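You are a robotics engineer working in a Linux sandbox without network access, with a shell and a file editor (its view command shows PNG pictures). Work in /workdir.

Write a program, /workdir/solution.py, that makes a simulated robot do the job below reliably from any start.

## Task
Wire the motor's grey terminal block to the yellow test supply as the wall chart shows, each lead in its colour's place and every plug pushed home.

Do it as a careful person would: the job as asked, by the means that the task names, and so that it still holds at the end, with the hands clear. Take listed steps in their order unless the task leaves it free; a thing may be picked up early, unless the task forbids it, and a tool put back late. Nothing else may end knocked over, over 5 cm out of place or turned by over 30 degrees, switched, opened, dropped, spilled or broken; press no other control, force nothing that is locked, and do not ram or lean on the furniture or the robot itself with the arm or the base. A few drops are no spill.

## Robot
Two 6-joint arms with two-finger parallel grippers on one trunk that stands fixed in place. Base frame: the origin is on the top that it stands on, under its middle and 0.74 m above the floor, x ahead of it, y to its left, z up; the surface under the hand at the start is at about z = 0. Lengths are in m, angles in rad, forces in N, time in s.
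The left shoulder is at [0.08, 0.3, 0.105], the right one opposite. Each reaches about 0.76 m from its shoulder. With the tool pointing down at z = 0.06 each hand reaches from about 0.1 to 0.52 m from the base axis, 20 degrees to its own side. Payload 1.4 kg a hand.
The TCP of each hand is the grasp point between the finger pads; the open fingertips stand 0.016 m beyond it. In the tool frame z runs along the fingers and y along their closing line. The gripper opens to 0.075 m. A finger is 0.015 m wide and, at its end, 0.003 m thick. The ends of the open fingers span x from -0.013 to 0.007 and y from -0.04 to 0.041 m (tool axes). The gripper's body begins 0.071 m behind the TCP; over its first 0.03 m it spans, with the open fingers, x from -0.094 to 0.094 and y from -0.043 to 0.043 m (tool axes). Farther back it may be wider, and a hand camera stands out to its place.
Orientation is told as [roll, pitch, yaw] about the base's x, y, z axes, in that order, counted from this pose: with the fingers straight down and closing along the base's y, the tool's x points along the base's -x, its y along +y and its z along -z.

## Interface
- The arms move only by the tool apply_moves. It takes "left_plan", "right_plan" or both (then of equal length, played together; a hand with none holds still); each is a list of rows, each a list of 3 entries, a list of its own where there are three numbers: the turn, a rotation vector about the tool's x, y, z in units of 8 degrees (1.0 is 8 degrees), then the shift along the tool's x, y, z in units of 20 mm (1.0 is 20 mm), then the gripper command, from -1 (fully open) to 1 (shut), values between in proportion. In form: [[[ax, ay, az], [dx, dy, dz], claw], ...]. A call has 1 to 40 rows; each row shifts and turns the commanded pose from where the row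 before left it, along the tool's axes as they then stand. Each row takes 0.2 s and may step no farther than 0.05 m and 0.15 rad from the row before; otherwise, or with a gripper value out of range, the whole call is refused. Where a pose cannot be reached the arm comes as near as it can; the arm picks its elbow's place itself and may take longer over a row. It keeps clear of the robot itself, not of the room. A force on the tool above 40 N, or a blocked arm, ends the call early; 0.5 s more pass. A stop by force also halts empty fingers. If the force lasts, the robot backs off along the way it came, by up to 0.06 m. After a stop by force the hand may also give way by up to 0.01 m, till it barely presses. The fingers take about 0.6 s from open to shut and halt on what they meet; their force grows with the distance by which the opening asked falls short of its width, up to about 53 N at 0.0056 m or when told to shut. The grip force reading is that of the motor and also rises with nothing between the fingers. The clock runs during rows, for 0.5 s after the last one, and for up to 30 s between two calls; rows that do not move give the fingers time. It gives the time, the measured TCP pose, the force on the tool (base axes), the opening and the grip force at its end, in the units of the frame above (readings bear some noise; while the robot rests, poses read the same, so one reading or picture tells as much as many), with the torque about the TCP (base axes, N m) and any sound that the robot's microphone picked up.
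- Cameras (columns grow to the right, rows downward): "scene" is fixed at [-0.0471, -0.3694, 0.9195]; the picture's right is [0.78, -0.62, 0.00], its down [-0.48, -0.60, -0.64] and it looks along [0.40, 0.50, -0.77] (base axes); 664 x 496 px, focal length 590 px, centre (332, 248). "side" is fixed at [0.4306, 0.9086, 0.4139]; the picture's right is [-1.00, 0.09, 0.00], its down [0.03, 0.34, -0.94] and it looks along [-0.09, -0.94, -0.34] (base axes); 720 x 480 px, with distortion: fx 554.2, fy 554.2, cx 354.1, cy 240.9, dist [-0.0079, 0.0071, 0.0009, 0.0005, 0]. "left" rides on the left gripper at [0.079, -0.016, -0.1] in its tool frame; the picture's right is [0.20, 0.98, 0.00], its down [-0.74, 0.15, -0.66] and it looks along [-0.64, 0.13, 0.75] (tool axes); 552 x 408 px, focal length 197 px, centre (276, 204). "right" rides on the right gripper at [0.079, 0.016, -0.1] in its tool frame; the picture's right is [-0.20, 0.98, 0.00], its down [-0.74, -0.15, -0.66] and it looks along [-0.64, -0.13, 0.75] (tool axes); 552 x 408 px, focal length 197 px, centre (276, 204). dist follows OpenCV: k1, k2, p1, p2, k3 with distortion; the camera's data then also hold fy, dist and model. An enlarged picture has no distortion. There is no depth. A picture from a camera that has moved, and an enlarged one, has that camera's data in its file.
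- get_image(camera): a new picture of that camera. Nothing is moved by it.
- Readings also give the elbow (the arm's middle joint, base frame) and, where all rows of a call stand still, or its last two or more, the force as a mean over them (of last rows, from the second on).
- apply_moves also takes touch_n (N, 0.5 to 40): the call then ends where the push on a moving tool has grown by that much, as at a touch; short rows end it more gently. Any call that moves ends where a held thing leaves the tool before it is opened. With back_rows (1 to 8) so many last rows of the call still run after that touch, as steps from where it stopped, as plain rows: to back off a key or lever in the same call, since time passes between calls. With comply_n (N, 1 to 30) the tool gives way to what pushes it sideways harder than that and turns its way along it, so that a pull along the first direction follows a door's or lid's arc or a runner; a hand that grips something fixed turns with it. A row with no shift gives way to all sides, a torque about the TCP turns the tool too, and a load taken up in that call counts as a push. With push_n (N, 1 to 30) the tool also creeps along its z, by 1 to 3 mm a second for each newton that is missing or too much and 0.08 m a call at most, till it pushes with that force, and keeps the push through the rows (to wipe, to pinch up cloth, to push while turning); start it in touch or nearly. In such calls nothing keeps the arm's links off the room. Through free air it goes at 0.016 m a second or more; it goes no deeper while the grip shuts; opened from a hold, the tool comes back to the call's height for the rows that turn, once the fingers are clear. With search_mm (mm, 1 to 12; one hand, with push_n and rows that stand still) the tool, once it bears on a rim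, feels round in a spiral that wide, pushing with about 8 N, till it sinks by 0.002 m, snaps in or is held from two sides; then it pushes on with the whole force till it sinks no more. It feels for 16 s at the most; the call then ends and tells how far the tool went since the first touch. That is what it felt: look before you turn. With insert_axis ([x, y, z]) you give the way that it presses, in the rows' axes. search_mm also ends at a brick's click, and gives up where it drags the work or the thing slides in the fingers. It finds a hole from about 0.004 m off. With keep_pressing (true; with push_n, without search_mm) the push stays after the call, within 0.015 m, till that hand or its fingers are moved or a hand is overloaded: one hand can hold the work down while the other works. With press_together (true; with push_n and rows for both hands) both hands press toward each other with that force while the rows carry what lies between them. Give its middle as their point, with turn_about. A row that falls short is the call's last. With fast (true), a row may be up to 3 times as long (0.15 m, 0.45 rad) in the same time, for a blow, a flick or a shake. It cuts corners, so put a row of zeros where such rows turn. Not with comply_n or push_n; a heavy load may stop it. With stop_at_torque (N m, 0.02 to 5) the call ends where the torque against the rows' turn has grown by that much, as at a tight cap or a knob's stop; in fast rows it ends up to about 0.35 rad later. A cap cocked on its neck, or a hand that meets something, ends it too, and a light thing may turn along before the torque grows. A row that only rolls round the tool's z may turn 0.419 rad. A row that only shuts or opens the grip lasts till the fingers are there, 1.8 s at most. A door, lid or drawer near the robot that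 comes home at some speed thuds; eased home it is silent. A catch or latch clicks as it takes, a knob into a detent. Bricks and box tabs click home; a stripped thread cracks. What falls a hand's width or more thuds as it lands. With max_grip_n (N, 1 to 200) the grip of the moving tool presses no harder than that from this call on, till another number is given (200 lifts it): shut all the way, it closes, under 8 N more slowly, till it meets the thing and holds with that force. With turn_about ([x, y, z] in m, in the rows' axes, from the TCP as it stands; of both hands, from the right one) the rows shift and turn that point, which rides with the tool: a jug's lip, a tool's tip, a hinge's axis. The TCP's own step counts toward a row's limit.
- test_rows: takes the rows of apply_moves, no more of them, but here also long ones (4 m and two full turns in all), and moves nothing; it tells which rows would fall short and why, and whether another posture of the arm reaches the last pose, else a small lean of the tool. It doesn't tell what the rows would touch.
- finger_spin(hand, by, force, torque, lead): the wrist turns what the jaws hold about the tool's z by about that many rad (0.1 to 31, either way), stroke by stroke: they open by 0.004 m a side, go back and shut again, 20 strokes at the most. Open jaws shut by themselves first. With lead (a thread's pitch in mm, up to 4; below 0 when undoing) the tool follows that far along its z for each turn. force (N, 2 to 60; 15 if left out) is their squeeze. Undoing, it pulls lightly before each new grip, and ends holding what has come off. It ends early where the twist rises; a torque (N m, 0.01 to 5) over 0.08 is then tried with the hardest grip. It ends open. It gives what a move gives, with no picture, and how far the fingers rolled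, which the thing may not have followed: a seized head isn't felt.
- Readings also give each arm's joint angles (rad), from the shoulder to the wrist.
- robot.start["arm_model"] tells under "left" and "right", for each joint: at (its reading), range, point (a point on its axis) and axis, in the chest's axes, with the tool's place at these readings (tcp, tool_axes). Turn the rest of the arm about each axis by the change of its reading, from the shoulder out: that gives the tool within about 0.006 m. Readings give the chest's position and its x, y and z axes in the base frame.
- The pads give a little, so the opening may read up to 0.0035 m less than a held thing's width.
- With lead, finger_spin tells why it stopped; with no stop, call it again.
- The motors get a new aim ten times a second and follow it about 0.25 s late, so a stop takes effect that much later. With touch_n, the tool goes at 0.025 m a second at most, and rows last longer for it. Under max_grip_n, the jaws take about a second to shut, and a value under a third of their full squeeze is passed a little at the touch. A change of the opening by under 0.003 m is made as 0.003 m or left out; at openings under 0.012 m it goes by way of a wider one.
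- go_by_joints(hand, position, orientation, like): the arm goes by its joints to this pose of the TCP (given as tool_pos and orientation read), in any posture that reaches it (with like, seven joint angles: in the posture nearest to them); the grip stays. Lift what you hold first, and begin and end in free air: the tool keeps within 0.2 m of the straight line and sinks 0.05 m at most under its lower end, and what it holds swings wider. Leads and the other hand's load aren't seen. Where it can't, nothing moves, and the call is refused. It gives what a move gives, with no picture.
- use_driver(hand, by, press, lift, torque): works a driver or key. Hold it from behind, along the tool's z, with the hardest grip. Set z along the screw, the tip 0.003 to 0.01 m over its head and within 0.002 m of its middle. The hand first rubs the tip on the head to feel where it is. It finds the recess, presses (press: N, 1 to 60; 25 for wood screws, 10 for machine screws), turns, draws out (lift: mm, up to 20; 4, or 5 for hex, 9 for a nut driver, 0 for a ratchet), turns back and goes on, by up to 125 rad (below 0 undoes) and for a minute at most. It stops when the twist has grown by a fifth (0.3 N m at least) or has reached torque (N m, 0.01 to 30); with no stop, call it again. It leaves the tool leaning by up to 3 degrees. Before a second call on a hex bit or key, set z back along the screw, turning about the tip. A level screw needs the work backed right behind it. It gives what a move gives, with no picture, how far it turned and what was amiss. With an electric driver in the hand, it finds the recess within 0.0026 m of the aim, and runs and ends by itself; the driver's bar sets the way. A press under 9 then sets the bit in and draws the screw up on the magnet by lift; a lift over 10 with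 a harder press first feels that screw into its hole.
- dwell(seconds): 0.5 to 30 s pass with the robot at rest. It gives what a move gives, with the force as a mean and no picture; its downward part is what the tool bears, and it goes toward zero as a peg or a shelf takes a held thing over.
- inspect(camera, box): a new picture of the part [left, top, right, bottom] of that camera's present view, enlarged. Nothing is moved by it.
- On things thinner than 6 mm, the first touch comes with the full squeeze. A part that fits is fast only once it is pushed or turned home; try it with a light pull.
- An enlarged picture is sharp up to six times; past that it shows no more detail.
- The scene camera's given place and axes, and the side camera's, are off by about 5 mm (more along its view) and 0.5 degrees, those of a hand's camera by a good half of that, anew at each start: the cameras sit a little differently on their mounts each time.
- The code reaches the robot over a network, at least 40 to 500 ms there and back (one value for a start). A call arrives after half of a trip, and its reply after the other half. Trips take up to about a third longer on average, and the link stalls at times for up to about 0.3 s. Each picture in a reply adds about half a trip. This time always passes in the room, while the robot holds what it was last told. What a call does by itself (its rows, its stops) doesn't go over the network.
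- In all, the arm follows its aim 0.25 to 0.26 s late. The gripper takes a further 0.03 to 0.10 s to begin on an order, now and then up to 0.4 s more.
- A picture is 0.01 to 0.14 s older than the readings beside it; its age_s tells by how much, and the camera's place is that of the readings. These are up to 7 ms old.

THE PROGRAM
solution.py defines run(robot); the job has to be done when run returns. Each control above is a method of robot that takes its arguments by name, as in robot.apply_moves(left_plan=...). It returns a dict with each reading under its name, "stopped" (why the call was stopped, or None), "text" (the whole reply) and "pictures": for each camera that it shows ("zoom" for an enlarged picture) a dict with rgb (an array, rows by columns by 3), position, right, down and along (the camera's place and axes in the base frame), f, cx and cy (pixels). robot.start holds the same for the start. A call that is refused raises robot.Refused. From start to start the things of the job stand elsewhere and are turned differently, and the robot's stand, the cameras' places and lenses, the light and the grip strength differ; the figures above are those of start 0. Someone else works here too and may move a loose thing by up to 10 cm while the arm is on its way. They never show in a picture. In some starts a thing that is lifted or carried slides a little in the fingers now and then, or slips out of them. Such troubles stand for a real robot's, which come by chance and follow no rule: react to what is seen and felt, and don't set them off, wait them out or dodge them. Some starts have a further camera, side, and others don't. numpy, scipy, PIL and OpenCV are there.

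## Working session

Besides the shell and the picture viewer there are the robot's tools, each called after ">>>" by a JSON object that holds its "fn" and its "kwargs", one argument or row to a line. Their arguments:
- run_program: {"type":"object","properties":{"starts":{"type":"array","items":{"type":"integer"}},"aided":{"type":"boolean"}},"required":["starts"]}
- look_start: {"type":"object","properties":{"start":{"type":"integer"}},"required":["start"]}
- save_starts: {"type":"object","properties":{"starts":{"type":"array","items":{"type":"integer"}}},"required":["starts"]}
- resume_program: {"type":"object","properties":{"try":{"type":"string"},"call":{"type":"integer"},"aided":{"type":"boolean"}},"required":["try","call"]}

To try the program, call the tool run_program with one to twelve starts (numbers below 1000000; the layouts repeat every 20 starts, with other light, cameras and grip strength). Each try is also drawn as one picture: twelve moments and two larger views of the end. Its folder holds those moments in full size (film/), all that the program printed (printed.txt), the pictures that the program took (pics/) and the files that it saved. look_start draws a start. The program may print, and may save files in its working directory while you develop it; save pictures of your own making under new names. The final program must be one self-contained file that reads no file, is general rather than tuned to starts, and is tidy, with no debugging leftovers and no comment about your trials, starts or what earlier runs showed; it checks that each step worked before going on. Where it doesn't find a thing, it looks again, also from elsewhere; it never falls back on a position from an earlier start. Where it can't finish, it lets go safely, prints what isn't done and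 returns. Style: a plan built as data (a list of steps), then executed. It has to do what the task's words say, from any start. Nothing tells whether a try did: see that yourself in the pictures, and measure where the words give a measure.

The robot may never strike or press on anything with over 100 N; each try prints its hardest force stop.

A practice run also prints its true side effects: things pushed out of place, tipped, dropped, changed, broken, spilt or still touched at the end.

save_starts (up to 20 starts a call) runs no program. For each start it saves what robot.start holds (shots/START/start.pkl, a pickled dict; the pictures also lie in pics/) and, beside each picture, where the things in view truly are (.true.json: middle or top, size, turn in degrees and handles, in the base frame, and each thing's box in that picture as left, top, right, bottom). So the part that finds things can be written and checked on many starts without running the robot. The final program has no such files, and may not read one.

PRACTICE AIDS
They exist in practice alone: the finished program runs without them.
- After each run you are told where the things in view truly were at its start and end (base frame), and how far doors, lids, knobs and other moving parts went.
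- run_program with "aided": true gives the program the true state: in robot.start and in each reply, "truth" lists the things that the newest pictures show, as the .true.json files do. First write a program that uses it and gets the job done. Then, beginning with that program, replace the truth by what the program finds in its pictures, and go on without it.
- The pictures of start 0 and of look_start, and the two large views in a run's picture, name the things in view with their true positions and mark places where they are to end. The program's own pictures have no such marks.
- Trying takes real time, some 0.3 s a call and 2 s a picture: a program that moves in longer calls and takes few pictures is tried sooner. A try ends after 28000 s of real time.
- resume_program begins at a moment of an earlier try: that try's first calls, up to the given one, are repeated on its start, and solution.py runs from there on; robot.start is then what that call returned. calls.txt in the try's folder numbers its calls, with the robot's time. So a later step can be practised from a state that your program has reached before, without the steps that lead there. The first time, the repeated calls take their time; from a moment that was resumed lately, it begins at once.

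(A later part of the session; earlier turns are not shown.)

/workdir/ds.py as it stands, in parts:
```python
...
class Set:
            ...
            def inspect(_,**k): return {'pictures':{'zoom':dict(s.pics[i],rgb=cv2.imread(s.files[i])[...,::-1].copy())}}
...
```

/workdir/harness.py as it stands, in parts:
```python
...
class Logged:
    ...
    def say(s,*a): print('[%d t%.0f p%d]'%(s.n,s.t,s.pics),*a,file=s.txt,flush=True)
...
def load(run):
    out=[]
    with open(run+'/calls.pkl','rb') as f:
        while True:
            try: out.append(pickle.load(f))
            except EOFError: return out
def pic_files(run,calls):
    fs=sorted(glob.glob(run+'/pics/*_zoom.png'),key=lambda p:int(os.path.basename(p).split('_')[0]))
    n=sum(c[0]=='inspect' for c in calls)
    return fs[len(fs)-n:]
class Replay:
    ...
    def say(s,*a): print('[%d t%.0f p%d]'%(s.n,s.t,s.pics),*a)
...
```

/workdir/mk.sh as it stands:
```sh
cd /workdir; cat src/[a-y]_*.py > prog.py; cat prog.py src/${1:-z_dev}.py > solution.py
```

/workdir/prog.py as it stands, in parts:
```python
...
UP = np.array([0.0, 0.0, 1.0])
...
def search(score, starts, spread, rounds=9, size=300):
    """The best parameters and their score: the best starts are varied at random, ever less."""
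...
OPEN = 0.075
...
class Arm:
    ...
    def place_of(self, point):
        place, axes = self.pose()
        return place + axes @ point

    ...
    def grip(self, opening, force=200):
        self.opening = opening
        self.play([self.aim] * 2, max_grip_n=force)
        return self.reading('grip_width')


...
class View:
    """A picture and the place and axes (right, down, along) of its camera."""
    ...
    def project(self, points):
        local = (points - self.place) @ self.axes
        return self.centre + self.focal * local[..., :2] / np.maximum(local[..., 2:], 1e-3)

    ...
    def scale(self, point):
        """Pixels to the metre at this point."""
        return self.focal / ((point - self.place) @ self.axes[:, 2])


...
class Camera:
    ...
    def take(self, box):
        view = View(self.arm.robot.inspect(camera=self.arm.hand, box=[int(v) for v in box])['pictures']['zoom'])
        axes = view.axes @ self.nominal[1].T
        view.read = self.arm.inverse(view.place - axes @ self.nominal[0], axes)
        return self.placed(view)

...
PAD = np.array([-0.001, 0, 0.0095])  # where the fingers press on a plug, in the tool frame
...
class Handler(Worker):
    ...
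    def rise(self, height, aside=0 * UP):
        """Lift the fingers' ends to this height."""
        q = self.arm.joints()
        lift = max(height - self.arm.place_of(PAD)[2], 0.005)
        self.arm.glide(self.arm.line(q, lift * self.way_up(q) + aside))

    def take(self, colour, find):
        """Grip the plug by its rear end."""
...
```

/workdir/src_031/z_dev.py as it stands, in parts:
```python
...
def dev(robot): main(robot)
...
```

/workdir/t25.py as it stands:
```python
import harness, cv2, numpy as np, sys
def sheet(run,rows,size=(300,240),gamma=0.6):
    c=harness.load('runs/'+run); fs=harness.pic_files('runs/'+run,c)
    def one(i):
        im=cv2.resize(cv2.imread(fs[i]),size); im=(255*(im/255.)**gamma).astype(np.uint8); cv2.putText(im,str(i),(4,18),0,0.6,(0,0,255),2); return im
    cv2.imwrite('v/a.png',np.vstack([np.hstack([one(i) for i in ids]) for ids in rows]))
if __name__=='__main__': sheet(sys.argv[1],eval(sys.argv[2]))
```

```bash
cd /workdir; python3 summ.py 031_start52 031_start53 031_start59 031_start60 031_start61 | cut -c1-330
```

```text
== 031_start52
 S
[79 t132 p40] black F2: e e PICK@93(359,163,6 c1.07 o0.026 t-60 X) w12.0 29? P16g9 10 INS@128 10 10 10 * DONE CHECK(-0.2 0.75)
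[171 t272 p59] black B1: S e FETCH@207(414,154,6) c w2.4
[234 t379 p84] black B1: e S e FETCH@277(346,185,6) w3.2
[293 t481 p108] black B1: e S e PICK@336(159,63,14 c3.04 o0.021 t105) w12.0 109 P20g10 21 INS@368 21 21 21 * DONE CHECK(-0.2 0.72)
[412 t652 p145] green E: e e PICK@435(289,27,6 c1.93 o0.026 t105) w12.0 109 P16 !!@453 pivot the arm stopped: stopped in row 19 (left hand): the force on the; !!@456 lay_down the arm stopped: stopped in row 9 (left hand): the held thing;
[460 t740 p157] green E: e e PICK@483(252,377,6 c2.15 o0.026 t90) w12.0 92 P16g9 17 INS@516 17 17 17 * DONE CHECK(-0.5 0.80)
[557 t896 p180] blue N: e PICK@564(90,-21,6 c0.39 o0.026 t82) w12.0 78 P16g10 18 INS@599 19 19 19 * DONE CHECK(0.1 0.79)
[640 t1025 p196] brown F1: e e PICK@654(278,-164,11 c0.85 o0.026 t98) w12.0 90 P16g9 17 INS@686 17 17 17 * DONE CHECK(-0.1 0.79)
[729 t1169 p215] brown L: S e PICK@765(249,257,16 c4.51 o0.026 t-90) !!@769 pick the arm stopped: out of reach;
[772 t1238 p236] brown L: e S e PICK@815(249,257,16 c4.75 o0.026 t-90) !!@819 pick the arm stopped: out of reach;
[822 t1319 p260] brown L: e S e FETCH@865(249,257,16) w2.8
[882 t1421 p284] brown L: e S e FETCH@925(119,158,19) w3.2
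[941 t1516 p308] blue B2: e PICK@948(148,110,6 c0.35 o0.026 t90) w12.0 !!@966 pick the arm stopped: stopped in row 6 (left hand): the held thing lef;
[969 t1564 p312] blue B2: S e PICK@1005(132,98,6 c0.35 o0.026 t90) w12.0 92 P28g10 26 INS@1038 26 26 26 * 26 * DONE CHECK(0.0 0.82)
[1105 t1768 p349] green FR: S FETCH@1134() c w2.4
[1160 t1861 p371] green FR: e S e e e e FETCH@1218() c c c w1.2 POP
[1261 t2055 p408] black F2: CHECK(-1.0 0.64) B1: CHECK(-0.2 0.72) E: CHECK(1.8 0.81)(1.8 0.80) RAISED w12.0 CHECK(-0.5 0.79)
[1310 t2130 p419] blue N: CHECK(2.7 0.24)(1.5 0.25) e S e PICK@1363(310,0,13 c3.74 o0.026 t98) w3.2 !!@1378 pick the plug is not between the fingers;
[1381 t2246 p448] blue N: CHECK(-1.5 0.25)(1.1 0.22) e S e FETCH@1434(314,9,12) w3.2
[1454 t2370 p476] blue N: CHECK(2.7 0.24)(1.3 0.22) e e S e PICK@1514(227,43,14 c0.26 o0.026 t75) w12.0 60 P16g9 24 INS@1546 25 25 25 * DONE CHECK(-0.0 0.78)
[1584 t2577 p520] brown F1: CHECK(-0.1 0.79) B2: CHECK(-0.1 0.80) FR: e PICK@1601(251,278,13 c0.31 o0.026 t75) w12.0 82 P32g10 32 INS@1634 32 32 32 * 32 * DONE CHECK(0.0 0.81)
[1703 t2754 p543] brown L: e PICK@1710(265,-30,6 c1.09 o0.026 t-68) w12.0 -61? P16g10 29 INS@1744 29 29 29 * DONE CHECK(-0.7 0.78)
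[1787 t2880 p559] black F2: CHECK(0.3 0.60) B1: CHECK(-0.4 0.69) E: CHECK(-0.6 0.74) N: CHECK(-0.3 0.78) F1: CHECK(-0.3 0.82) B2: CHECK(-0.1 0.77) FR: CHECK(-0.2 0.80) END t2938
== 031_start53
 S
[79 t121 p40] black F2: e PICK@86(180,98,6 c0.34 o0.026 t90) w12.0 88 P16g10 18 INS@119 21 20 20 * DONE CHECK(-0.2 0.73)
[168 t244 p56] black B1: S e FETCH@204(195,465,6) w3.2
[220 t321 p77] black B1: e PICK@236(198,79,6 c0.81 o0.026 t-75) w12.0 -76 P16g10 13 INS@268 13 13 13 * DONE CHECK(-0.0 0.72)
[312 t439 p97] green E: e PICK@319(216,318,6 c0.35 o0.026 t90) w12.0 90 P16g10 20 INS@352 20 20 20 * DONE CHECK(-0.3 0.81)
[397 t559 p113] blue N: e PICK@404(322,482,6 c0.93 o0.021 t98) w12.0 98 P16g9 20 INS@441 21 21 21 * DONE CHECK(-0.2 0.79)
[486 t680 p129] brown F1: e PICK@493(58,121,6 c0.97 o0.026 t90) w11.7 90 P16g10 12 INS@525 13 13 13 * DONE CHECK(-0.5 0.83)
[568 t785 p145] brown L: S e PICK@604(76,425,6 c2.24 o0.026 t-90) !!@625 REFUSED go_by_joints it found no way there; nothing moved; !!@625 trim the arm stopped: out of reach;
[628 t861 p167] brown L: e S e PICK@671(77,425,6 c2.24 o0.026 t-90) !!@677 REFUSED go_by_joints it found no way there; nothing moved; !!@677 settle the arm stopped: out of reach;
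[680 t938 p192] brown L: e S e FETCH@723(77,425,6) w3.5
[740 t1038 p216] brown L: e PICK@747(275,340,6 c0.51 o0.026 t75) w11.7 64 P16g11 21 INS@778 22 22 COVERED SWEEP 22 22 COVERED SWEEP 22 22 COVERED SWEEP 22 22 22 * 22 * DONE CHECK(-0.3 0.79)
[883 t1222 p249] blue B2: e PICK@890(303,100,6 c0.34 o0.026 t90) w12.0 91 P20g10 22 INS@923 22 22 22 * DONE CHECK(-0.1 0.81)
[963 t1333 p265] green FR: e PICK@970(332,-48,6 c0.55 o0.026 t98) w12.0 95 P24g10 26 INS@1009 26 26 26 * 26 * 26 * 26 * 26 * 26 * DONE CHECK(-0.1 0.81)
[1146 t1546 p296] black F2: CHECK(0.2 0.68) B1: CHECK(-0.1 0.72) E: CHECK(0.0 0.80) N: CHECK(-0.3 0.76) F1: CHECK(-0.6 0.83) L: CHECK(-0.3 0.79) B2: CHECK(-0.1 0.81) END t1596
== 031_start59
 S
[76 t141 p38] black F2: e PICK@83(129,68,6 c0.77 o0.026 t-75) w11.8 -76 P16g9 -36? P16g9 14 INS@133 13 13 13 * 14 * DONE CHECK(0.0 0.72)
[198 t343 p58] black B1: S e PICK@231(216,379,6 c1.40 o0.026 t-90) w12.2 -92 P16g9 14 INS@264 14 13 13 * 14 * 13 * 13 * DONE CHECK(2.7 0.70)(2.4 0.69)
[386 t632 p101] black B1: CHECK(2.5 0.68)(2.4 0.69) RAISED PICK@396(403,29,57 c0.07 o0.026 t15) w12.2 POP STRETCH 16 INS@437 16 16 16 * DONE CHECK(0.1 0.73)
[487 t797 p117] black F2: CHECK(0.2 0.71) B1: CHECK(0.1 0.73) E: e e PICK@511(162,-31,13 c0.38 o0.026 t98 X) w12.2 87 P16g8 16 INS@544 17 17 17 * DONE CHECK(-0.1 0.74)
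[587 t970 p140] blue N: e S e FETCH@627(350,157,6) c w2.6
[656 t1100 p166] blue N: e S e e PICK@703(255,151,13 c4.80 o0.021 t-75) w11.5 -76 P16g9 10? INS@736 37? !!@740 insert the plug is not seen in the fingers;
[746 t1268 p195] blue N: CHECK(3.2 0.25)(1.9 0.23) e PICK@763(146,103,6 c1.29 o0.026 t-75) w11.8 -67 P16g8 10 INS@796 9 9 COVERED SWEEP 9 10 COVERED SWEEP 9 9 COVERED SWEEP 9 9 9 * DONE CHECK(3.1 0.76)(2.8 0.75)
[894 t1513 p231] blue N: CHECK(3.2 0.78)(3.0 0.75) RAISED PICK@904(402,276,73 c0.05 o0.026 t7) w12.2 POP STRETCH 8 INS@923 8 8 COVERED SWEEP 8 8 COVERED SWEEP 8 8 COVERED SWEEP 8 8 8 * 8 * DONE CHECK(3.5 0.74)(3.0 0.76)
[1035 t1725 p266] black F2: CHECK(0.2 0.67) B1: CHECK(0.1 0.72) E: CHECK(-0.2 0.72) F1: e e S e e FETCH@1104(125,247,6) w2.9
[1121 t1891 p300] brown F1: e e S e e PICK@1175(281,201,6 c3.93 o0.021 t-90) w11.8 -33? P16g9 -72? P16g8 18 INS@1232 -1? !!@1236 insert the plug is not seen in the fingers;
[1242 t2108 p333] brown F1: CHECK(6.3 0.18)(8.4 0.19) e e S e PICK@1299(266,13,6 c1.25 o0.021 t98) w11.8 98 P16g9 18 INS@1334 18 18 18 * DONE CHECK(-0.2 0.73)
[1380 t2351 p375] brown L: S e FETCH@1413(123,239,6) c w2.6
[1439 t2459 p398] brown L: e S e PICK@1479(227,240,6 c0.38 o0.026 t90) w11.8 86 P16g9 15 INS@1511 15 15 15 * DONE CHECK(-0.1 0.76)
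[1550 t2645 p433] blue B2: e PICK@1557(271,52,6 c0.77 o0.026 t-75) w12.2 -73 P16g9 15 P28g9 27 INS@1610 27 27 27 * DONE CHECK(-0.5 0.75)
[1658 t2826 p450] green FR: e PICK@1665(139,165,6 c2.47 o0.026 t-90) w12.2 -90 P16g9 12 P32g9 29 INS@1718 29 29 29 * DONE CHECK(0.2 0.74)
[1768 t3009 p467] black F2: CHECK(-0.1 0.71) B1: CHECK(-0.2 0.71) E: CHECK(0.1 0.74) F1: CHECK(-0.2 0.73) L: CHECK(-0.0 0.74) B2: CHECK(-0.5 0.75) N: CHECK(3.3 0.74)(3.1 0.75) RAISED PICK@1808(403,275,73 c0.05 o0.026 t7) w12.2 POP STRETCH 8 INS@1849 8 8 8 * DONE CHECK(-0.2 0.77)
[1883 t3204 p494] black F2: CHECK(-0.1 0.72) B1: CHECK(-0.0 0.72) E: CHECK(0.1 0.74) N: CHECK(-0.9 0.78) F1: CHECK(-0.2 0.73) L: CHECK(0.0 0.73) B2: CHECK(-0.4 0.75) FR: CHECK(-0.3 0.74) END t3278
== 031_start60
 S
[84 t120 p43] black F2: e PICK@91(157,-52,6 c1.03 o0.026 t-90) w11.9 -89 P16g8 18 INS@123 18 18 18 * DONE CHECK(-0.7 0.74)
[171 t233 p59] black B1: S e FETCH@210(121,330,11) c c !!@241 close_on the arm stopped: out of reach;
[244 t332 p90] black B1: e S e FETCH@290(121,330,6) c w2.8
[316 t440 p120] black B1: e e S POP e e e e FETCH@385() c c c !!@412 fetch the cord cannot be taken;
[415 t597 p167] black F2: CHECK(1.3 0.21)(-1.1 0.23) e e S e e PICK@494(155,230,6 c4.22 o0.021 t-90) w11.9 -92 P16g10 15 INS@525 16 16 16 * DONE CHECK(-0.4 0.76)
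[564 t795 p220] black B1: S e FETCH@603() c c c w2.4
[647 t916 p255] green E: e e S e e FETCH@707(173,-73,6) w3.2
[724 t1027 p287] green E: e PICK@731(120,-16,6 c0.71 o0.026 t90) w11.9 90 P16g8 16 INS@766 16 16 16 * 15 * 16 * DONE CHECK(-0.4 0.81)
[844 t1163 p309] blue N: e PICK@851(108,103,6 c0.76 o0.026 t-75) w11.9 -76 P16g9 14 INS@883 14 14 14 * DONE CHECK(0.1 0.80)
[923 t1256 p325] brown F1: e e S e e FETCH@983(192,250,6) w2.8
[1000 t1379 p357] brown F1: e e S e e e PICK@1085(176,17,30 c0.31 o0.026 t-30) w11.9 -27? P16g9 18 INS@1119 18 18 18 * DONE CHECK(-0.2 0.79)
[1164 t1612 p413] brown L: S e FETCH@1203(174,-99,6) w2.8
[1220 t1695 p436] brown L: e PICK@1227(162,-20,6 c0.65 o0.026 t90) w11.5 94 P16g9 14 INS@1261 14 14 14 * 14 * DONE CHECK(-0.2 0.79)
[1319 t1817 p455] blue B2: e S e FETCH@1365(155,194,6) w3.2
[1381 t1904 p481] blue B2: e S e FETCH@1427(213,89,6) w3.2
[1443 t1994 p507] blue B2: e S e PICK@1489(213,87,6 c4.59 o0.021 t-90) w11.9 -90 P16g9 18 INS@1523 19 19 18 * DONE CHECK(-0.0 0.80)
[1566 t2152 p546] green FR: e S e FETCH@1612(112,218,6) w3.2
[1631 t2241 p572] green FR: e S e PICK@1677(206,85,6 c2.79 o0.021 t-75) w11.9 -69? P16g8 14 P32g9 31 INS@1729 30 30 30 * 30 * DONE CHECK(3.3 0.75)(2.9 0.75)
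[1793 t2447 p617] green FR: CHECK(3.1 0.75)(3.0 0.74) RAISED PICK@1803(364,-98,58 c0.35 o0.026 t30) w11.9 POP STRETCH 32 INS@1845 32 32 32 * 32 * DONE CHECK(0.3 0.79)
[1905 t2589 p636] black F2: CHECK(0.1 0.73) E: CHECK(-0.7 0.79) N: CHECK(-0.3 0.80) F1: CHECK(-0.4 0.79) L: CHECK(-0.6 0.75) B2: CHECK(-0.1 0.78) FR: CHECK(-0.4 0.79) B1: e S e PICK@1986(224,151,6 c0.65 o0.026 t90) w11.9 100 P20g9 21 INS@2025 22 22 COVERED SWEEP 22 22 COVERED SWEEP 22 22 COVERED SWEEP 22 22 22 * 22 * DONE CHECK(
[2146 t2883 p706] black F2: CHECK(-0.2 0.71) E: CHECK(-0.3 0.79) N: CHECK(-0.3 0.80) F1: CHECK(-1.2 0.50) L: CHECK(-0.5 0.76) B2: CHECK(0.1 0.78) FR: CHECK(-0.0 0.79) END t2934
== 031_start61
 S
[76 t113 p38] black F2: e PICK@83(164,214,6 c0.88 o0.026 t-90) w12.0 -91 P16g10 14 INS@118 14 14 14 * 14 * DONE CHECK(0.1 0.76)
[182 t254 p57] black B1: S e FETCH@215(151,306,6) c w2.2
[244 t344 p80] black B1: e e S e PICK@291(209,180,6 c1.12 o0.026 t90) w12.0 90 P24g10 26 INS@324 26 26 26 * DONE CHECK(0.2 0.73)
[370 t520 p118] green E: e e PICK@384(232,-16,6 c0.35 o0.026 t90) w11.9 81 P16g10 19 INS@417 19 19 19 * DONE CHECK(-0.2 0.80)
[457 t646 p137] blue N: e e S e e PICK@511(302,245,6 c0.77 o0.026 t-75 X) w11.7 -76 P16g10 14 INS@546 14 14 14 * DONE CHECK(-0.3 0.79)
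[586 t833 p178] brown F1: e PICK@593(47,168,6 c0.64 o0.026 t68) !!@602 close_on the arm stopped: out of reach;
[605 t863 p182] brown F1: e e PICK@619(48,167,6 c0.59 o0.026 t68) !!@623 pick the arm stopped: out of reach;
[626 t900 p188] brown F1: e e PICK@640(185,-177,6 c2.84 o0.026 t-90) w11.8 -83 P16g10 13 INS@675 14 14 14 * DONE CHECK(-0.3 0.83)
[716 t1032 p207] brown L: S e FETCH@749(48,165,6) c w2.5
[774 t1124 p230] brown L: e S e PICK@814(149,167,6 c0.35 o0.026 t90) w11.9 90 P16g10 14 INS@845 14 14 14 * DONE CHECK(-0.0 0.79)
[887 t1276 p265] blue B2: e S e FETCH@927(350,181,6) w2.7
[946 t1363 p287] blue B2: e S e FETCH@986(296,160,6) w2.7
[1006 t1454 p309] blue B2: e S e PICK@1046(260,162,6 c1.25 o0.026 t105) w11.9 108 P28g10 29 INS@1080 30 30 29 * DONE CHECK(-0.5 0.82)
[1121 t1617 p344] green FR: e PICK@1128(245,373,6 c2.80 o0.021 t-90) w12.0 -92 P16g10 14 P32g10 32 INS@1182 31 31 31 * 31 * DONE CHECK(5.3 0.81)(5.5 0.79)
[1254 t1794 p366] black F2: CHECK(-0.3 0.66) B1: CHECK(0.0 0.72) E: CHECK(-0.0 0.75) N: CHECK(-1.1 0.82) F1: CHECK(-0.6 0.82) L: CHECK(-0.1 0.78) B2: CHECK(-0.6 0.76) FR: CHECK(5.3 0.80)(5.5 0.78) RAISED PICK@1299(415,-55,60 c0.33 o0.026 t30) w11.9 POP STRETCH 31 INS@1339 31 31 31 * 31 * DONE CHECK(-0.0 0.82)
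[1411 t2006 p399] black F2: CHECK(-0.4 0.70) B1: CHECK(-0.2 0.69) E: CHECK(0.0 0.75) N: CHECK(-0.9 0.82) F1: CHECK(-0.5 0.82) L: CHECK(-0.3 0.78) B2: CHECK(-0.3 0.81) FR: CHECK(0.1 0.80) END t2065
```

```bash
cd /workdir && awk -F'[][ ]' '$2>=428 && $2<=460' runs/031_start52/dev.txt | cut -c1-220; python3 - <<'EOF'
import harness
from prog import *
c=harness.load('runs/031_start52')
for k in range(448,460):
    n,kw,r=c[k]
    print(k,n,len(kw.get('left_plan',[])),r.get('left_tool_pos'),r.get('left_orientation'),r.get('left_ft_force'),r.get('left_grip_width'))
EOF
```

```text
[435 t699 p155]   fit_plug ((V151 V152 V153 V154) (. . . .) [0.2494 0.3938 0.0093]) -> (Plug([249. 394.   9.] ax[-0.96 -0.28  0.  ] boss[ 0.1 -0.2  1. ]) 0.8612 0.5396993) 
[435 t699 p155]  > pick (green Find(Plug([289.  27.   6.] ax[-0.97 -0.25 -0.  ] boss[-0.2  0.6  0.8]) Grasp(c1.93 o0.026 t105)))
[439 t706 p156]   refit_plug (V155 . Plug([289.  27.   6.] ax[-0.97 -0.25 -0.  ] boss[-0.2  0.6  0.8])) -> (Plug([290.  27.   6.] ax[-0.96 -0.27  0.  ] boss[-0.2  0.6  0.8]) 0.71445113) 
[440 t709 p156]    settle () -> None bias [-2.  7. -7.  5.  1.  5.] off [-2.  1. -3. -1. -1.  3.]
[443 t712 p156]    trim () -> True at [-0.6 -0.6 26.5]
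[446 t716 p156]    trim () -> True at [-0.2  0.2  8.8]
[448 t720 p156]   close_on ([-0.8531  0.369   1.8001  0.858   0.236   1.1139]) -> 0.012 
[450 t723 p156]  > turn_upright (E)
[451 t723 p157]   fit_held ((V156) (.) .) -> (Held(a109.3 rear[-6.4  0.8 14.2] tip[39.8 -0.2 -2. ]) 0.5445) 
[451 t723 p157]   > pivot (0.2793)
[451 t723 p157]    plan_pivot at [0.27 0.35] in [-0. -1.]
[452 t728 p157]   ! apply_moves ['stopped in row 19 (left hand): the force on the tool passed its limit at 41 N (the readings are from after the stop); the commanded pose is now the measured one']
[453 t729 p157]    TROUBLE in pivot the arm stopped: stopped in row 19 (left hand): the force on the tool passed its limit at 41 N (the readings are from after the stop); the commanded pose is now the measured one
[453 t729 p157] > recover (False)
[454 t731 p157]  > lay_down ()
[455 t733 p157]   ! apply_moves ['stopped in row 9 (left hand): the held thing left the tool; the commanded pose is now the measured one']
[456 t734 p157]   TROUBLE in lay_down the arm stopped: stopped in row 9 (left hand): the held thing left the tool; the commanded pose is now the measured one
[460 t740 p157] > wire (green E)
[460 t740 p157]  > examine (green [0.285  0.2522 0.0064])
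448 apply_moves 2 [0.3101, 0.0228, 0.0229] [-0.052, -0.323, 0.29] [0.4, -0.5, 5.4] 0.012
449 apply_moves 2 [0.3102, 0.0228, 0.0229] [-0.052, -0.323, 0.29] [-0.9, 0.0, 4.0] 0.0112
450 apply_moves 6 [0.3081, 0.0268, 0.1025] [-0.038, -0.319, 0.285] [0.4, 1.3, -3.4] 0.0112
451 inspect 0 None None None None
452 apply_moves 23 [0.381, 0.1596, 0.1009] [-0.427, -0.127, 1.213] [-1.2, -1.0, -0.4] 0.0112
453 go_by_joints 0 [0.3798, 0.1572, 0.0999] [-0.421, -0.119, 1.205] [2.3, -1.0, 0.2] 0.0112
454 apply_moves 3 [0.3674, 0.1505, 0.1276] [-0.431, -0.081, 1.175] [2.9, -4.9, -7.4] 0.0112
455 apply_moves 9 [0.3014, 0.2533, 0.0827] [-0.074, -0.038, 1.292] [-1.9, -0.9, -2.1] 0.0
456 go_by_joints 0 [0.3017, 0.2533, 0.083] [-0.077, -0.038, 1.29] [3.3, -0.7, 1.1] 0.0
457 apply_moves 5 [0.3149, 0.2485, 0.0252] [-0.136, -0.025, 1.291] [0.3, -1.8, 4.6] 0.0
458 apply_moves 1 [0.3167, 0.2473, 0.0264] [-0.147, -0.019, 1.292] [1.4, 0.9, 0.8] 0.0
459 apply_moves 2 [0.3207, 0.2475, 0.0288] [-0.167, -0.025, 1.293] [2.6, 0.0, 0.8] 0.026
```

```bash
cd /workdir && python3 -c "
import t25
t25.sheet('031_start52',[[146,147,155,156],[157,158,159,160]],size=(450,333))
"
```

```text
(no output)
```

View /workdir/v/a.png

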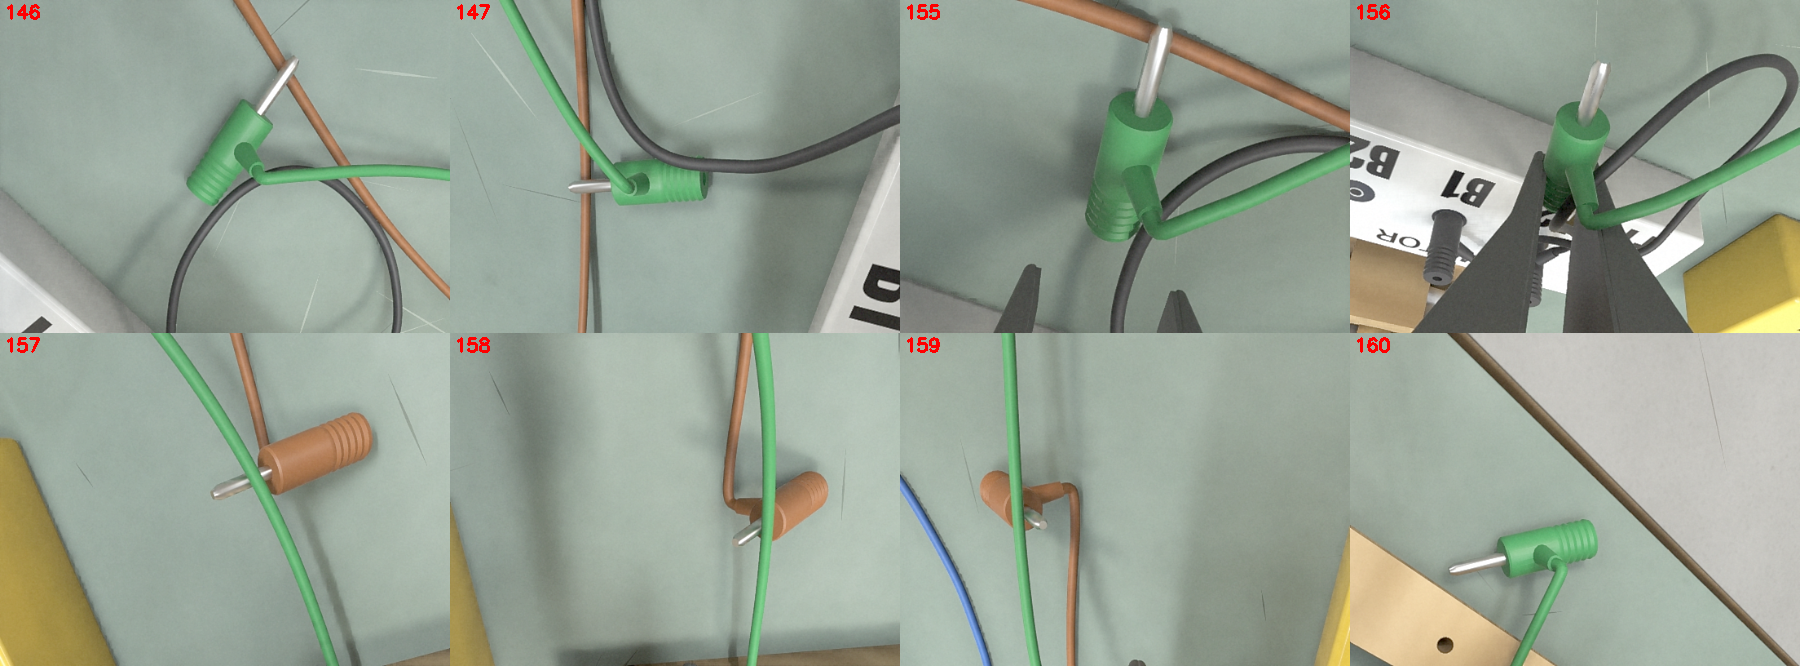

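```bash
cd /workdir && python3 - <<'EOF'
import re,glob
for run in sorted(glob.glob('runs/022_start*')+glob.glob('runs/024_start*')+glob.glob('runs/031_start*')):
    ctx=[]; 
    for l in open(run+'/dev.txt'):
        m=re.match(r'\[(\d+) t(\d+) p(\d+)\]( +)(.*)',l)
        if not m: continue
        s=m[5]; d=len(m[4])
        if s.startswith('> '): ctx=[c for c in ctx if c[0]<d]+[(d,s.split()[1]+(':'+s[8:-1].replace(' ','_') if s.startswith('> wire') else ''))]
        if s.startswith('! apply') and ('pop' in s or 'limit' in s or 'left the tool' in s or 'blocked' in s) or 'held back' in s and s.startswith('TROUBLE'):
            what='POP' if 'pop' in s else 'FORCE'+re.search(r'at (\d+) N',s)[1] if 'limit' in s else 'LOST' if 'left the' in s else 'SNAG' if 'held back' in s else 'BLOCKED'
            print(run[5:],m[1],'p'+m[3],what,'>'.join(c[1] for c in ctx))
EOF
```

```text
022_start36 708 p185 LOST wire:blue_B2>turn_upright>pivot
022_start38 209 p73 LOST wire:black_B1>fetch
022_start39 462 p124 FORCE50 wire:blue_N>turn_upright>pivot
022_start39 1001 p275 LOST wire:blue_B2>turn_upright>pivot
022_start39 1109 p308 FORCE40 wire:blue_B2>insert>seek>peck
022_start39 1111 p308 POP recover
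022_start39 1658 p485 POP wire:black_B1>fetch>lay_down
022_start39 1783 p537 POP wire:black_B1>fetch>plan_pinch
022_start40 617 p191 LOST wire:brown_F1>fetch
022_start41 851 p241 LOST wire:blue_B2>turn_upright>pivot
022_start43 1174 p329 BLOCKED wire:blue_B2>insert>seek>peck
024_start49 297 p108 LOST wire:black_B1>pick
024_start49 690 p227 FORCE40 wire:green_E>insert>seek>peck
024_start49 737 p236 FORCE40 wire:green_E>check
024_start49 739 p236 FORCE40 wire:green_E>check
024_start49 779 p245 POP wire:green_E>pick
024_start49 1317 p366 LOST wire:blue_B2>pick
024_start49 1671 p473 FORCE40 wire:green_FR>insert>seek>peck
024_start50 1540 p479 SNAG wire:blue_B2>fetch>lay_down
024_start50 1542 p479 SNAG recover>lay_down
024_start51 569 p162 LOST wire:brown_F1>turn_upright>pivot
031_start52 452 p157 FORCE41 wire:green_E>turn_upright>pivot
031_start52 455 p157 LOST recover>lay_down
031_start52 965 p312 LOST wire:blue_B2>pick
031_start52 1170 p374 FORCE47 wire:green_FR>survey
031_start52 1189 p384 BLOCKED wire:green_FR>survey
031_start52 1256 p408 POP wire:green_FR>fetch>plan_pinch
031_start54 683 p179 POP wire:brown_L>pick
031_start55 903 p274 POP wire:brown_L>pick
031_start56 1363 p391 LOST wire:brown_L>turn_upright>pivot
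031_start57 744 p199 POP wire:brown_L>pick
031_start57 1100 p310 LOST wire:green_FR>turn_upright>pivot
031_start58 242 p88 LOST wire:black_B1>examine
031_start59 409 p106 POP wire:black_B1>pick
031_start59 922 p236 POP wire:blue_N>pick
031_start59 1823 p484 POP wire:blue_N>pick
031_start60 328 p123 POP wire:black_B1>survey
031_start60 1818 p622 POP wire:green_FR>pick
031_start61 1312 p385 POP wire:green_FR>pick
```

```bash
cd /workdir && python3 - <<'EOF'
import harness,cv2,numpy as np
rows=[]
for run,ids,ks in (('031_start52',[369,370,371,372,373],range(1150,1172)),('031_start60',[112,113,114,115,120],range(300,322)),('031_start58',[84,85,86,87,88],range(228,244))):
    c=harness.load('runs/'+run); fs=harness.pic_files('runs/'+run,c)
    def one(i):
        im=cv2.resize(cv2.imread(fs[i]),(370,274)); im=(255*(im/255.)**0.6).astype(np.uint8); cv2.putText(im,run[-2:]+' '+str(i),(4,18),0,0.6,(0,0,255),2); return im
    rows.append(np.hstack([one(i) for i in ids]))
    print(run)
    for k in ks:
        n,kw,r=c[k]
        if n!='inspect': print(' ',k,n[:5],len(kw.get('left_plan',[])),kw.get('left_plan',[[0,0,0]])[-1][2].__round__(2),r.get('left_tool_pos'),r.get('left_ft_force'),r.get('left_grip_width'),r.get('left_gripper_force'))
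cv2.imwrite('v/a.png',np.vstack(rows))
EOF
python3 summ.py 031_start58 | head -6 | cut -c1-250
```

```text
031_start52
  1150 apply 5 0.47 [0.2933, 0.1013, 0.0293] [-0.3, 0.7, 0.9] 0.02 0.0
  1151 apply 1 0.47 [0.2943, 0.1011, 0.0299] [0.8, -0.1, 0.6] 0.02 0.0
  1152 apply 1 0.47 [0.2945, 0.1015, 0.0298] [0.5, -0.7, 0.6] 0.02 0.0
  1153 apply 3 0.47 [0.2948, 0.1011, 0.0236] [0.2, 2.2, 8.5] 0.02 0.0
  1154 apply 2 1.0 [0.2913, 0.099, 0.0232] [-1.6, 1.0, 7.0] 0.0024 23.3
  1155 apply 9 1.0 [0.2918, 0.1016, 0.1725] [-3.3, 1.9, -3.2] 0.0024 22.4
  1156 apply 5 1.0 [0.2439, 0.1428, 0.1624] [-0.9, 1.3, -1.7] 0.0024 21.8
  1157 apply 10 1.0 [0.3012, 0.2006, 0.0233] [-0.2, -1.1, 0.5] 0.0024 22.8
  1158 apply 1 1.0 [0.301, 0.2002, 0.0237] [0.0, 0.3, -0.2] 0.0024 22.5
  1159 apply 2 0.31 [0.3011, 0.2004, 0.0236] [-0.3, -0.1, 0.4] 0.0264 0.0
  1160 apply 5 0.31 [0.3001, 0.202, 0.0998] [-0.6, -0.8, -0.9] 0.0264 0.1
  1161 apply 2 1.0 [0.3002, 0.202, 0.0999] [-0.6, 0.6, 0.1] 0.0012 56.8
  1162 apply 5 1.0 [0.2643, 0.1121, 0.1139] [1.0, -0.7, 1.0] 0.0012 56.8
  1164 apply 17 1.0 [0.2651, 0.1534, 0.0934] [-1.8, 0.5, -0.8] 0.0012 57.0
  1166 apply 25 1.0 [0.2558, 0.1022, 0.0885] [-1.0, 2.2, -0.7] 0.0012 57.4
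  1168 go_by 0 0 [0.2551, 0.1012, 0.0885] [-1.0, 1.1, -1.3] 0.0012 57.1
  1169 apply 2 1.0 [0.2551, 0.1011, 0.0885] [-1.3, 1.7, -0.3] 0.0012 57.3
  1170 apply 11 1.0 [0.203, 0.0378, 0.1349] [4.6, 4.4, -1.4] 0.0012 56.6
  1171 go_by 0 0 [0.2057, 0.043, 0.137] [0.9, 0.0, -0.5] 0.0012 56.6
031_start60
  300 apply 2 0.47 [0.1925, 0.1724, 0.1013] [1.2, -0.6, 1.2] 0.0199 0.1
  301 apply 9 0.47 [0.1824, 0.1262, 0.0902] [0.5, 0.2, -0.5] 0.0199 0.0
  302 apply 4 0.47 [0.1842, 0.1227, 0.0495] [0.7, 0.0, 1.8] 0.0199 0.0
  303 apply 8 0.47 [0.1861, 0.1232, 0.0456] [-0.6, -0.5, 0.9] 0.0199 0.0
  304 apply 1 0.47 [0.1864, 0.122, 0.0457] [1.0, 0.1, 0.9] 0.0199 0.1
  305 apply 1 0.47 [0.1861, 0.1221, 0.0456] [1.1, -1.2, 0.2] 0.0199 0.1
  306 apply 5 0.47 [0.1851, 0.1226, 0.0254] [-1.0, 0.9, 1.4] 0.0199 0.1
  307 apply 1 0.47 [0.1871, 0.1218, 0.0251] [-0.2, 0.6, -0.4] 0.0199 0.0
  308 apply 1 0.47 [0.1867, 0.1217, 0.0253] [2.4, -2.9, 0.5] 0.0199 0.1
  309 apply 3 0.47 [0.1864, 0.122, 0.0212] [0.7, 0.0, 10.6] 0.0199 0.1
  310 apply 2 1.0 [0.1842, 0.1206, 0.0196] [-0.1, 0.1, 8.4] 0.0028 22.5
  311 apply 9 1.0 [0.1933, 0.1122, 0.1696] [1.3, -0.7, -4.5] 0.0028 22.6
  312 apply 9 1.0 [0.1864, -0.0091, 0.1658] [-2.0, 5.2, -3.6] 0.0028 22.9
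  313 apply 10 1.0 [0.2452, 0.0447, 0.024] [0.8, -0.8, 2.5] 0.0028 22.4
  314 apply 1 1.0 [0.2446, 0.0448, 0.0248] [-0.2, 0.7, -0.5] 0.0028 22.1
  315 apply 2 0.31 [0.2444, 0.0446, 0.0241] [0.6, -0.8, 0.2] 0.0255 0.2
  316 apply 5 0.31 [0.2427, 0.0452, 0.1] [-1.6, 2.1, -2.4] 0.0259 0.2
  317 apply 2 1.0 [0.2428, 0.0453, 0.1002] [-1.0, 0.1, 0.3] 0.0018 52.5
  318 apply 5 1.0 [0.1847, -0.0336, 0.1182] [0.3, 4.8, -2.2] 0.0018 53.7
  320 apply 13 1.0 [0.1963, -0.0226, 0.1213] [-1.5, 3.0, -0.3] 0.0018 52.7
031_start58
  228 apply 5 0.31 [0.3231, 0.4682, 0.0999] [-0.5, -0.5, -2.3] 0.0259 0.1
  229 apply 2 1.0 [0.3227, 0.4692, 0.1039] [-2.4, -0.8, -1.2] 0.0032 10.9
  230 apply 5 1.0 [0.2963, 0.538, 0.1128] [1.2, 1.5, 0.6] 0.0032 10.7
  232 apply 17 1.0 [0.2703, 0.5472, 0.1016] [-1.8, -4.4, -1.8] 0.0032 11.1
  234 apply 25 1.0 [0.2875, 0.5308, 0.1001] [-1.4, -0.5, -0.2] 0.0032 11.2
  236 apply 2 1.0 [0.2876, 0.5307, 0.1001] [-2.0, -0.6, -1.1] 0.0032 11.1
  237 apply 13 1.0 [0.0961, 0.4202, 0.1153] [8.9, -0.7, -0.9] 0.0032 11.7
  239 apply 9 1.0 [0.1105, 0.4596, 0.0867] [19.2, -7.6, -1.5] 0.0035 12.9
  240 apply 17 1.0 [0.0548, 0.4147, 0.1165] [14.1, 0.5, -3.2] 0.0029 10.3
  241 apply 5 1.0 [0.0565, 0.4035, 0.1156] [11.9, -3.2, -3.5] 0.0029 10.1
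  242 apply 5 1.0 [-0.0374, 0.4316, 0.0881] [0.2, -0.8, 0.1] 0.001 0.1
  243 go_by 0 0 [-0.0373, 0.4316, 0.0882] [-1.5, 0.6, 0.4] 0.001 0.1
== 031_start58
 S
[79 t115 p40] black F2: e e PICK@93(173,698,13 c0.33 o0.026 t90) w12.2 85 P16g9 18 INS@126 19 19 19 * DONE CHECK(-0.0 0.74)
[167 t255 p59] black B1: S e FETCH@203(147,260,6) c w2.9
[228 t350 p84] black B1: e e S e PICK@281(163,415,6 c0.40 o0.026 t82) w12.2 90 P16g8 17 INS@313 18 18 18 * 18 * 17 * 17 * 18 * DONE CHECK(-0.7 0.73)
[418 t601 p134] green E: e e S e e PICK@475(64,511,14 c2.37 o0.021 t45) w11.8 45 P20g8 27 INS@509 27 27 27 * DONE CHECK(0.1 0.79)
```

View /workdir/v/a.png

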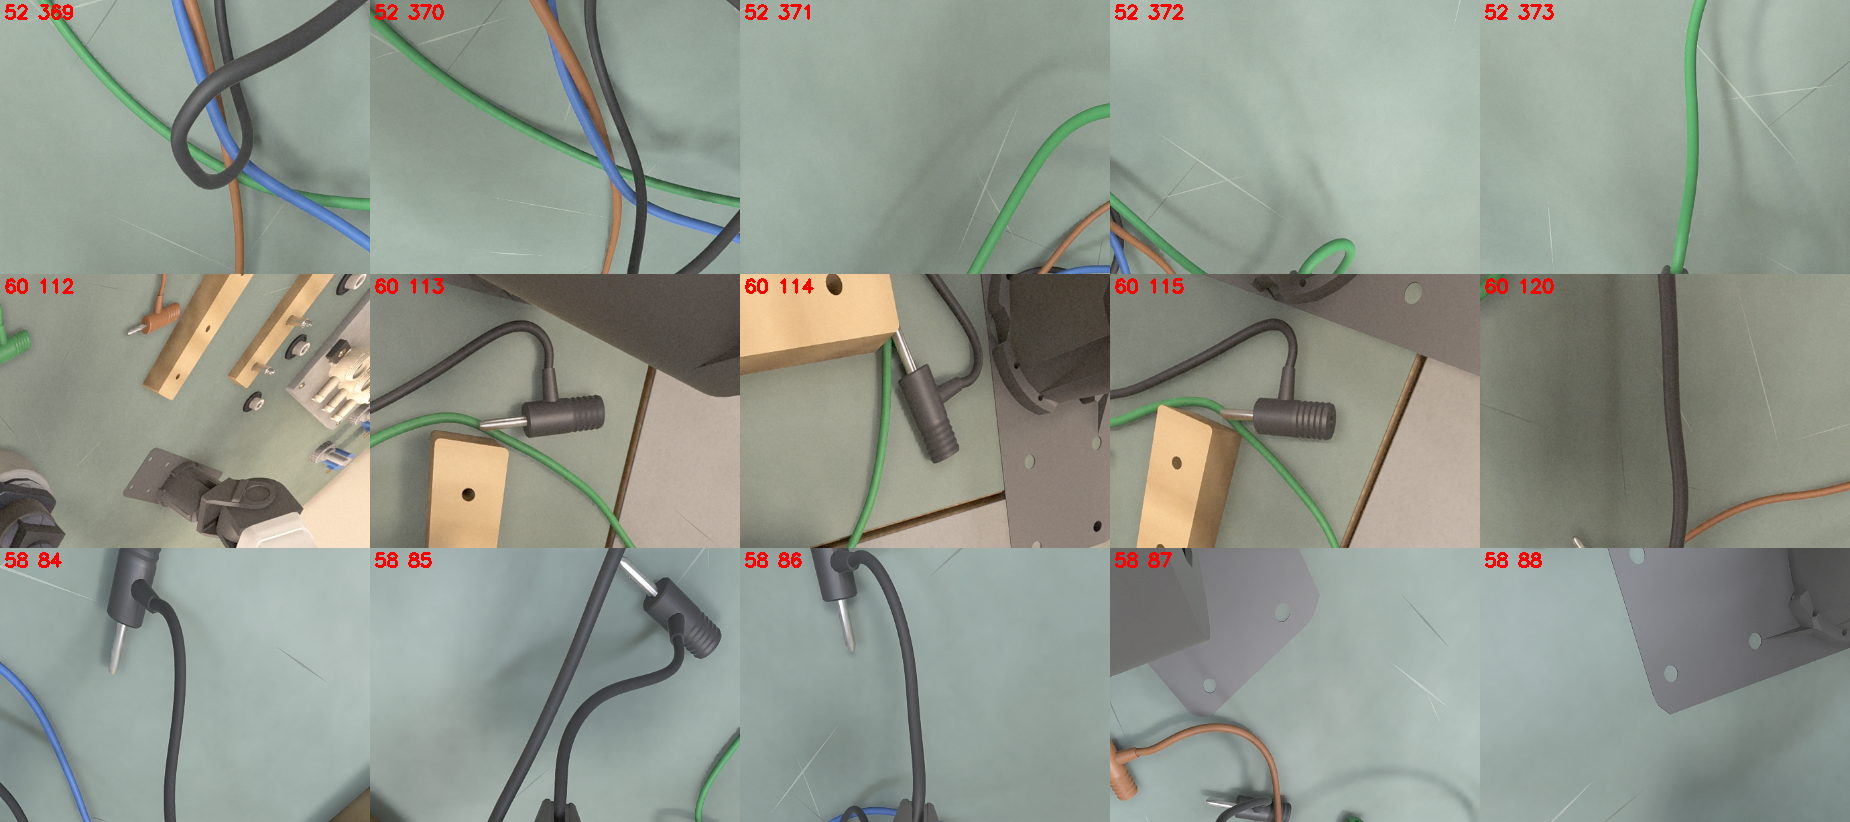

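```bash
cd /workdir && for s in 58 60 52; do python3 cov.py 031_start$s >/dev/null 2>&1; done; python3 - <<'EOF'
import harness,glob,collections
# widths after shutting supposedly empty fingers
cnt=collections.Counter()
for run in sorted(glob.glob('runs/031_start*')+glob.glob('runs/024_start*')):
    c=harness.load(run); 
    for k in range(2,len(c)):
        n,kw,r=c[k]
        if n=='apply_moves' and kw.get('max_grip_n')==200 and kw['left_plan'][-1][2]==1.0 and r['left_tool_pos'][2]>0.085:
            p=next(x[2] for x in c[k-1::-1] if 'left_grip_width' in x[2])
            if p['left_grip_width']>0.018:
                w=r['left_grip_width']; cnt[w]+=1
                if w>0.0004: print(run,k,w,r['left_gripper_force'])
print(sorted(cnt.items()))
EOF
cat > res_cfg.py <<'EOF'
import os
RUN='031_'+os.getcwd().split('_')[-1]
def snap(w,pt,half=0.06,cam='scene'):
    r=w.arm.robot
    if cam not in r.start['pictures']: return
    v=View(r.start['pictures'][cam]); c=v.project(pt); h=max(half*v.scale(pt),42); 
    H,W=(496,664) if cam=='scene' else (480,720)
    hx=h*W/H; c=np.clip(c,[hx,h],[W-hx,H-h])
    r.inspect(camera=cam,box=[int(c[0]-hx),int(c[1]-h),int(c[0]+hx),int(c[1]+h)]); r.say('SNAP',r.pics-1)
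def dev(w):
    arm=w.arm
    def shot():
        w.camera.take((170,110,390,272)); snap(w,arm.place_of(PAD)-0.03*UP,0.08); snap(w,arm.place_of(PAD)-0.03*UP,0.08,'side')
    shot()
    arm.grip(OPEN); shot()
    w.rise(0.17); shot()
    arm.robot.say(arm.grip(0,10)); shot()
EOF
bash mk.sh z_res
```

```text
runs/031_start52 1161 0.0012 56.8
runs/031_start58 229 0.0032 10.9
runs/031_start60 317 0.0018 52.5
[(0.0, 290), (0.0012, 1), (0.0018, 1), (0.0032, 1)]
```

>>> {"fn": "resume_program", "kwargs": {
  "try": "031_start58",
  "call": 228
}}

```text
start 58: the program ran to its end; ended at 365 s after 17 calls; force stops 0; side effects: none; picture: runs/032_start58/film.png
truly, at the start (base frame, m): black lead middle [0.199, 0.492, 0.006]; black plug middle [0.188, 0.687, 0.006], turned -115.0 degrees; black plug middle [0.204, 0.301, 0.007], turned 70.0 degrees; green lead middle [0.196, 0.397, 0.005]; green plug middle [0.084, 0.505, 0.006], turned -45.0 degrees; green plug middle [0.172, 0.275, 0.007], turned -66.0 degrees; brown lead middle [0.104, 0.521, 0.019]; brown plug middle [0.067, 0.609, 0.006], turned 164.0 degrees; brown plug middle [0.134, 0.388, 0.007], turned 116.0 degrees; blue lead middle [0.337, 0.505, 0.01]; blue plug middle [0.31, 0.681, 0.006], turned -36.0 degrees; blue plug middle [0.317, 0.302, 0.006], turned 79.0 degrees; valve plunger middle [0.337, 0.09, 0.019], turned 90.0 degrees; valve leaflet middle [0.594, -0.135, 0.133], turned -90.0 degrees; inlet filter middle [0.415, 0.05, 0.014], turned -90.0 degrees; valve diaphragm middle [0.35, 0.025, 0.007], turned 90.0 degrees
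truly, at the end (base frame, m): black lead middle [0.285, 0.365, 0.013]; black plug middle [0.41, 0.373, 0.047], turned 164.0 degrees; black plug middle [0.236, 0.447, 0.006], turned -128.0 degrees; green lead middle [0.173, 0.385, 0.004]; green plug middle [0.083, 0.51, 0.006], turned -59.0 degrees; green plug middle [0.123, 0.262, 0.007], turned -62.0 degrees; brown lead middle [0.105, 0.52, 0.019]; brown plug middle [0.067, 0.609, 0.006], turned 164.0 degrees; brown plug middle [0.134, 0.388, 0.007], turned 118.0 degrees; blue lead middle [0.337, 0.505, 0.009]; blue plug middle [0.31, 0.681, 0.006], turned -36.0 degrees; blue plug middle [0.317, 0.302, 0.006], turned 79.0 degrees; valve plunger middle [0.337, 0.09, 0.019], turned 90.0 degrees; valve leaflet middle [0.594, -0.135, 0.133], turned -90.0 degrees
```

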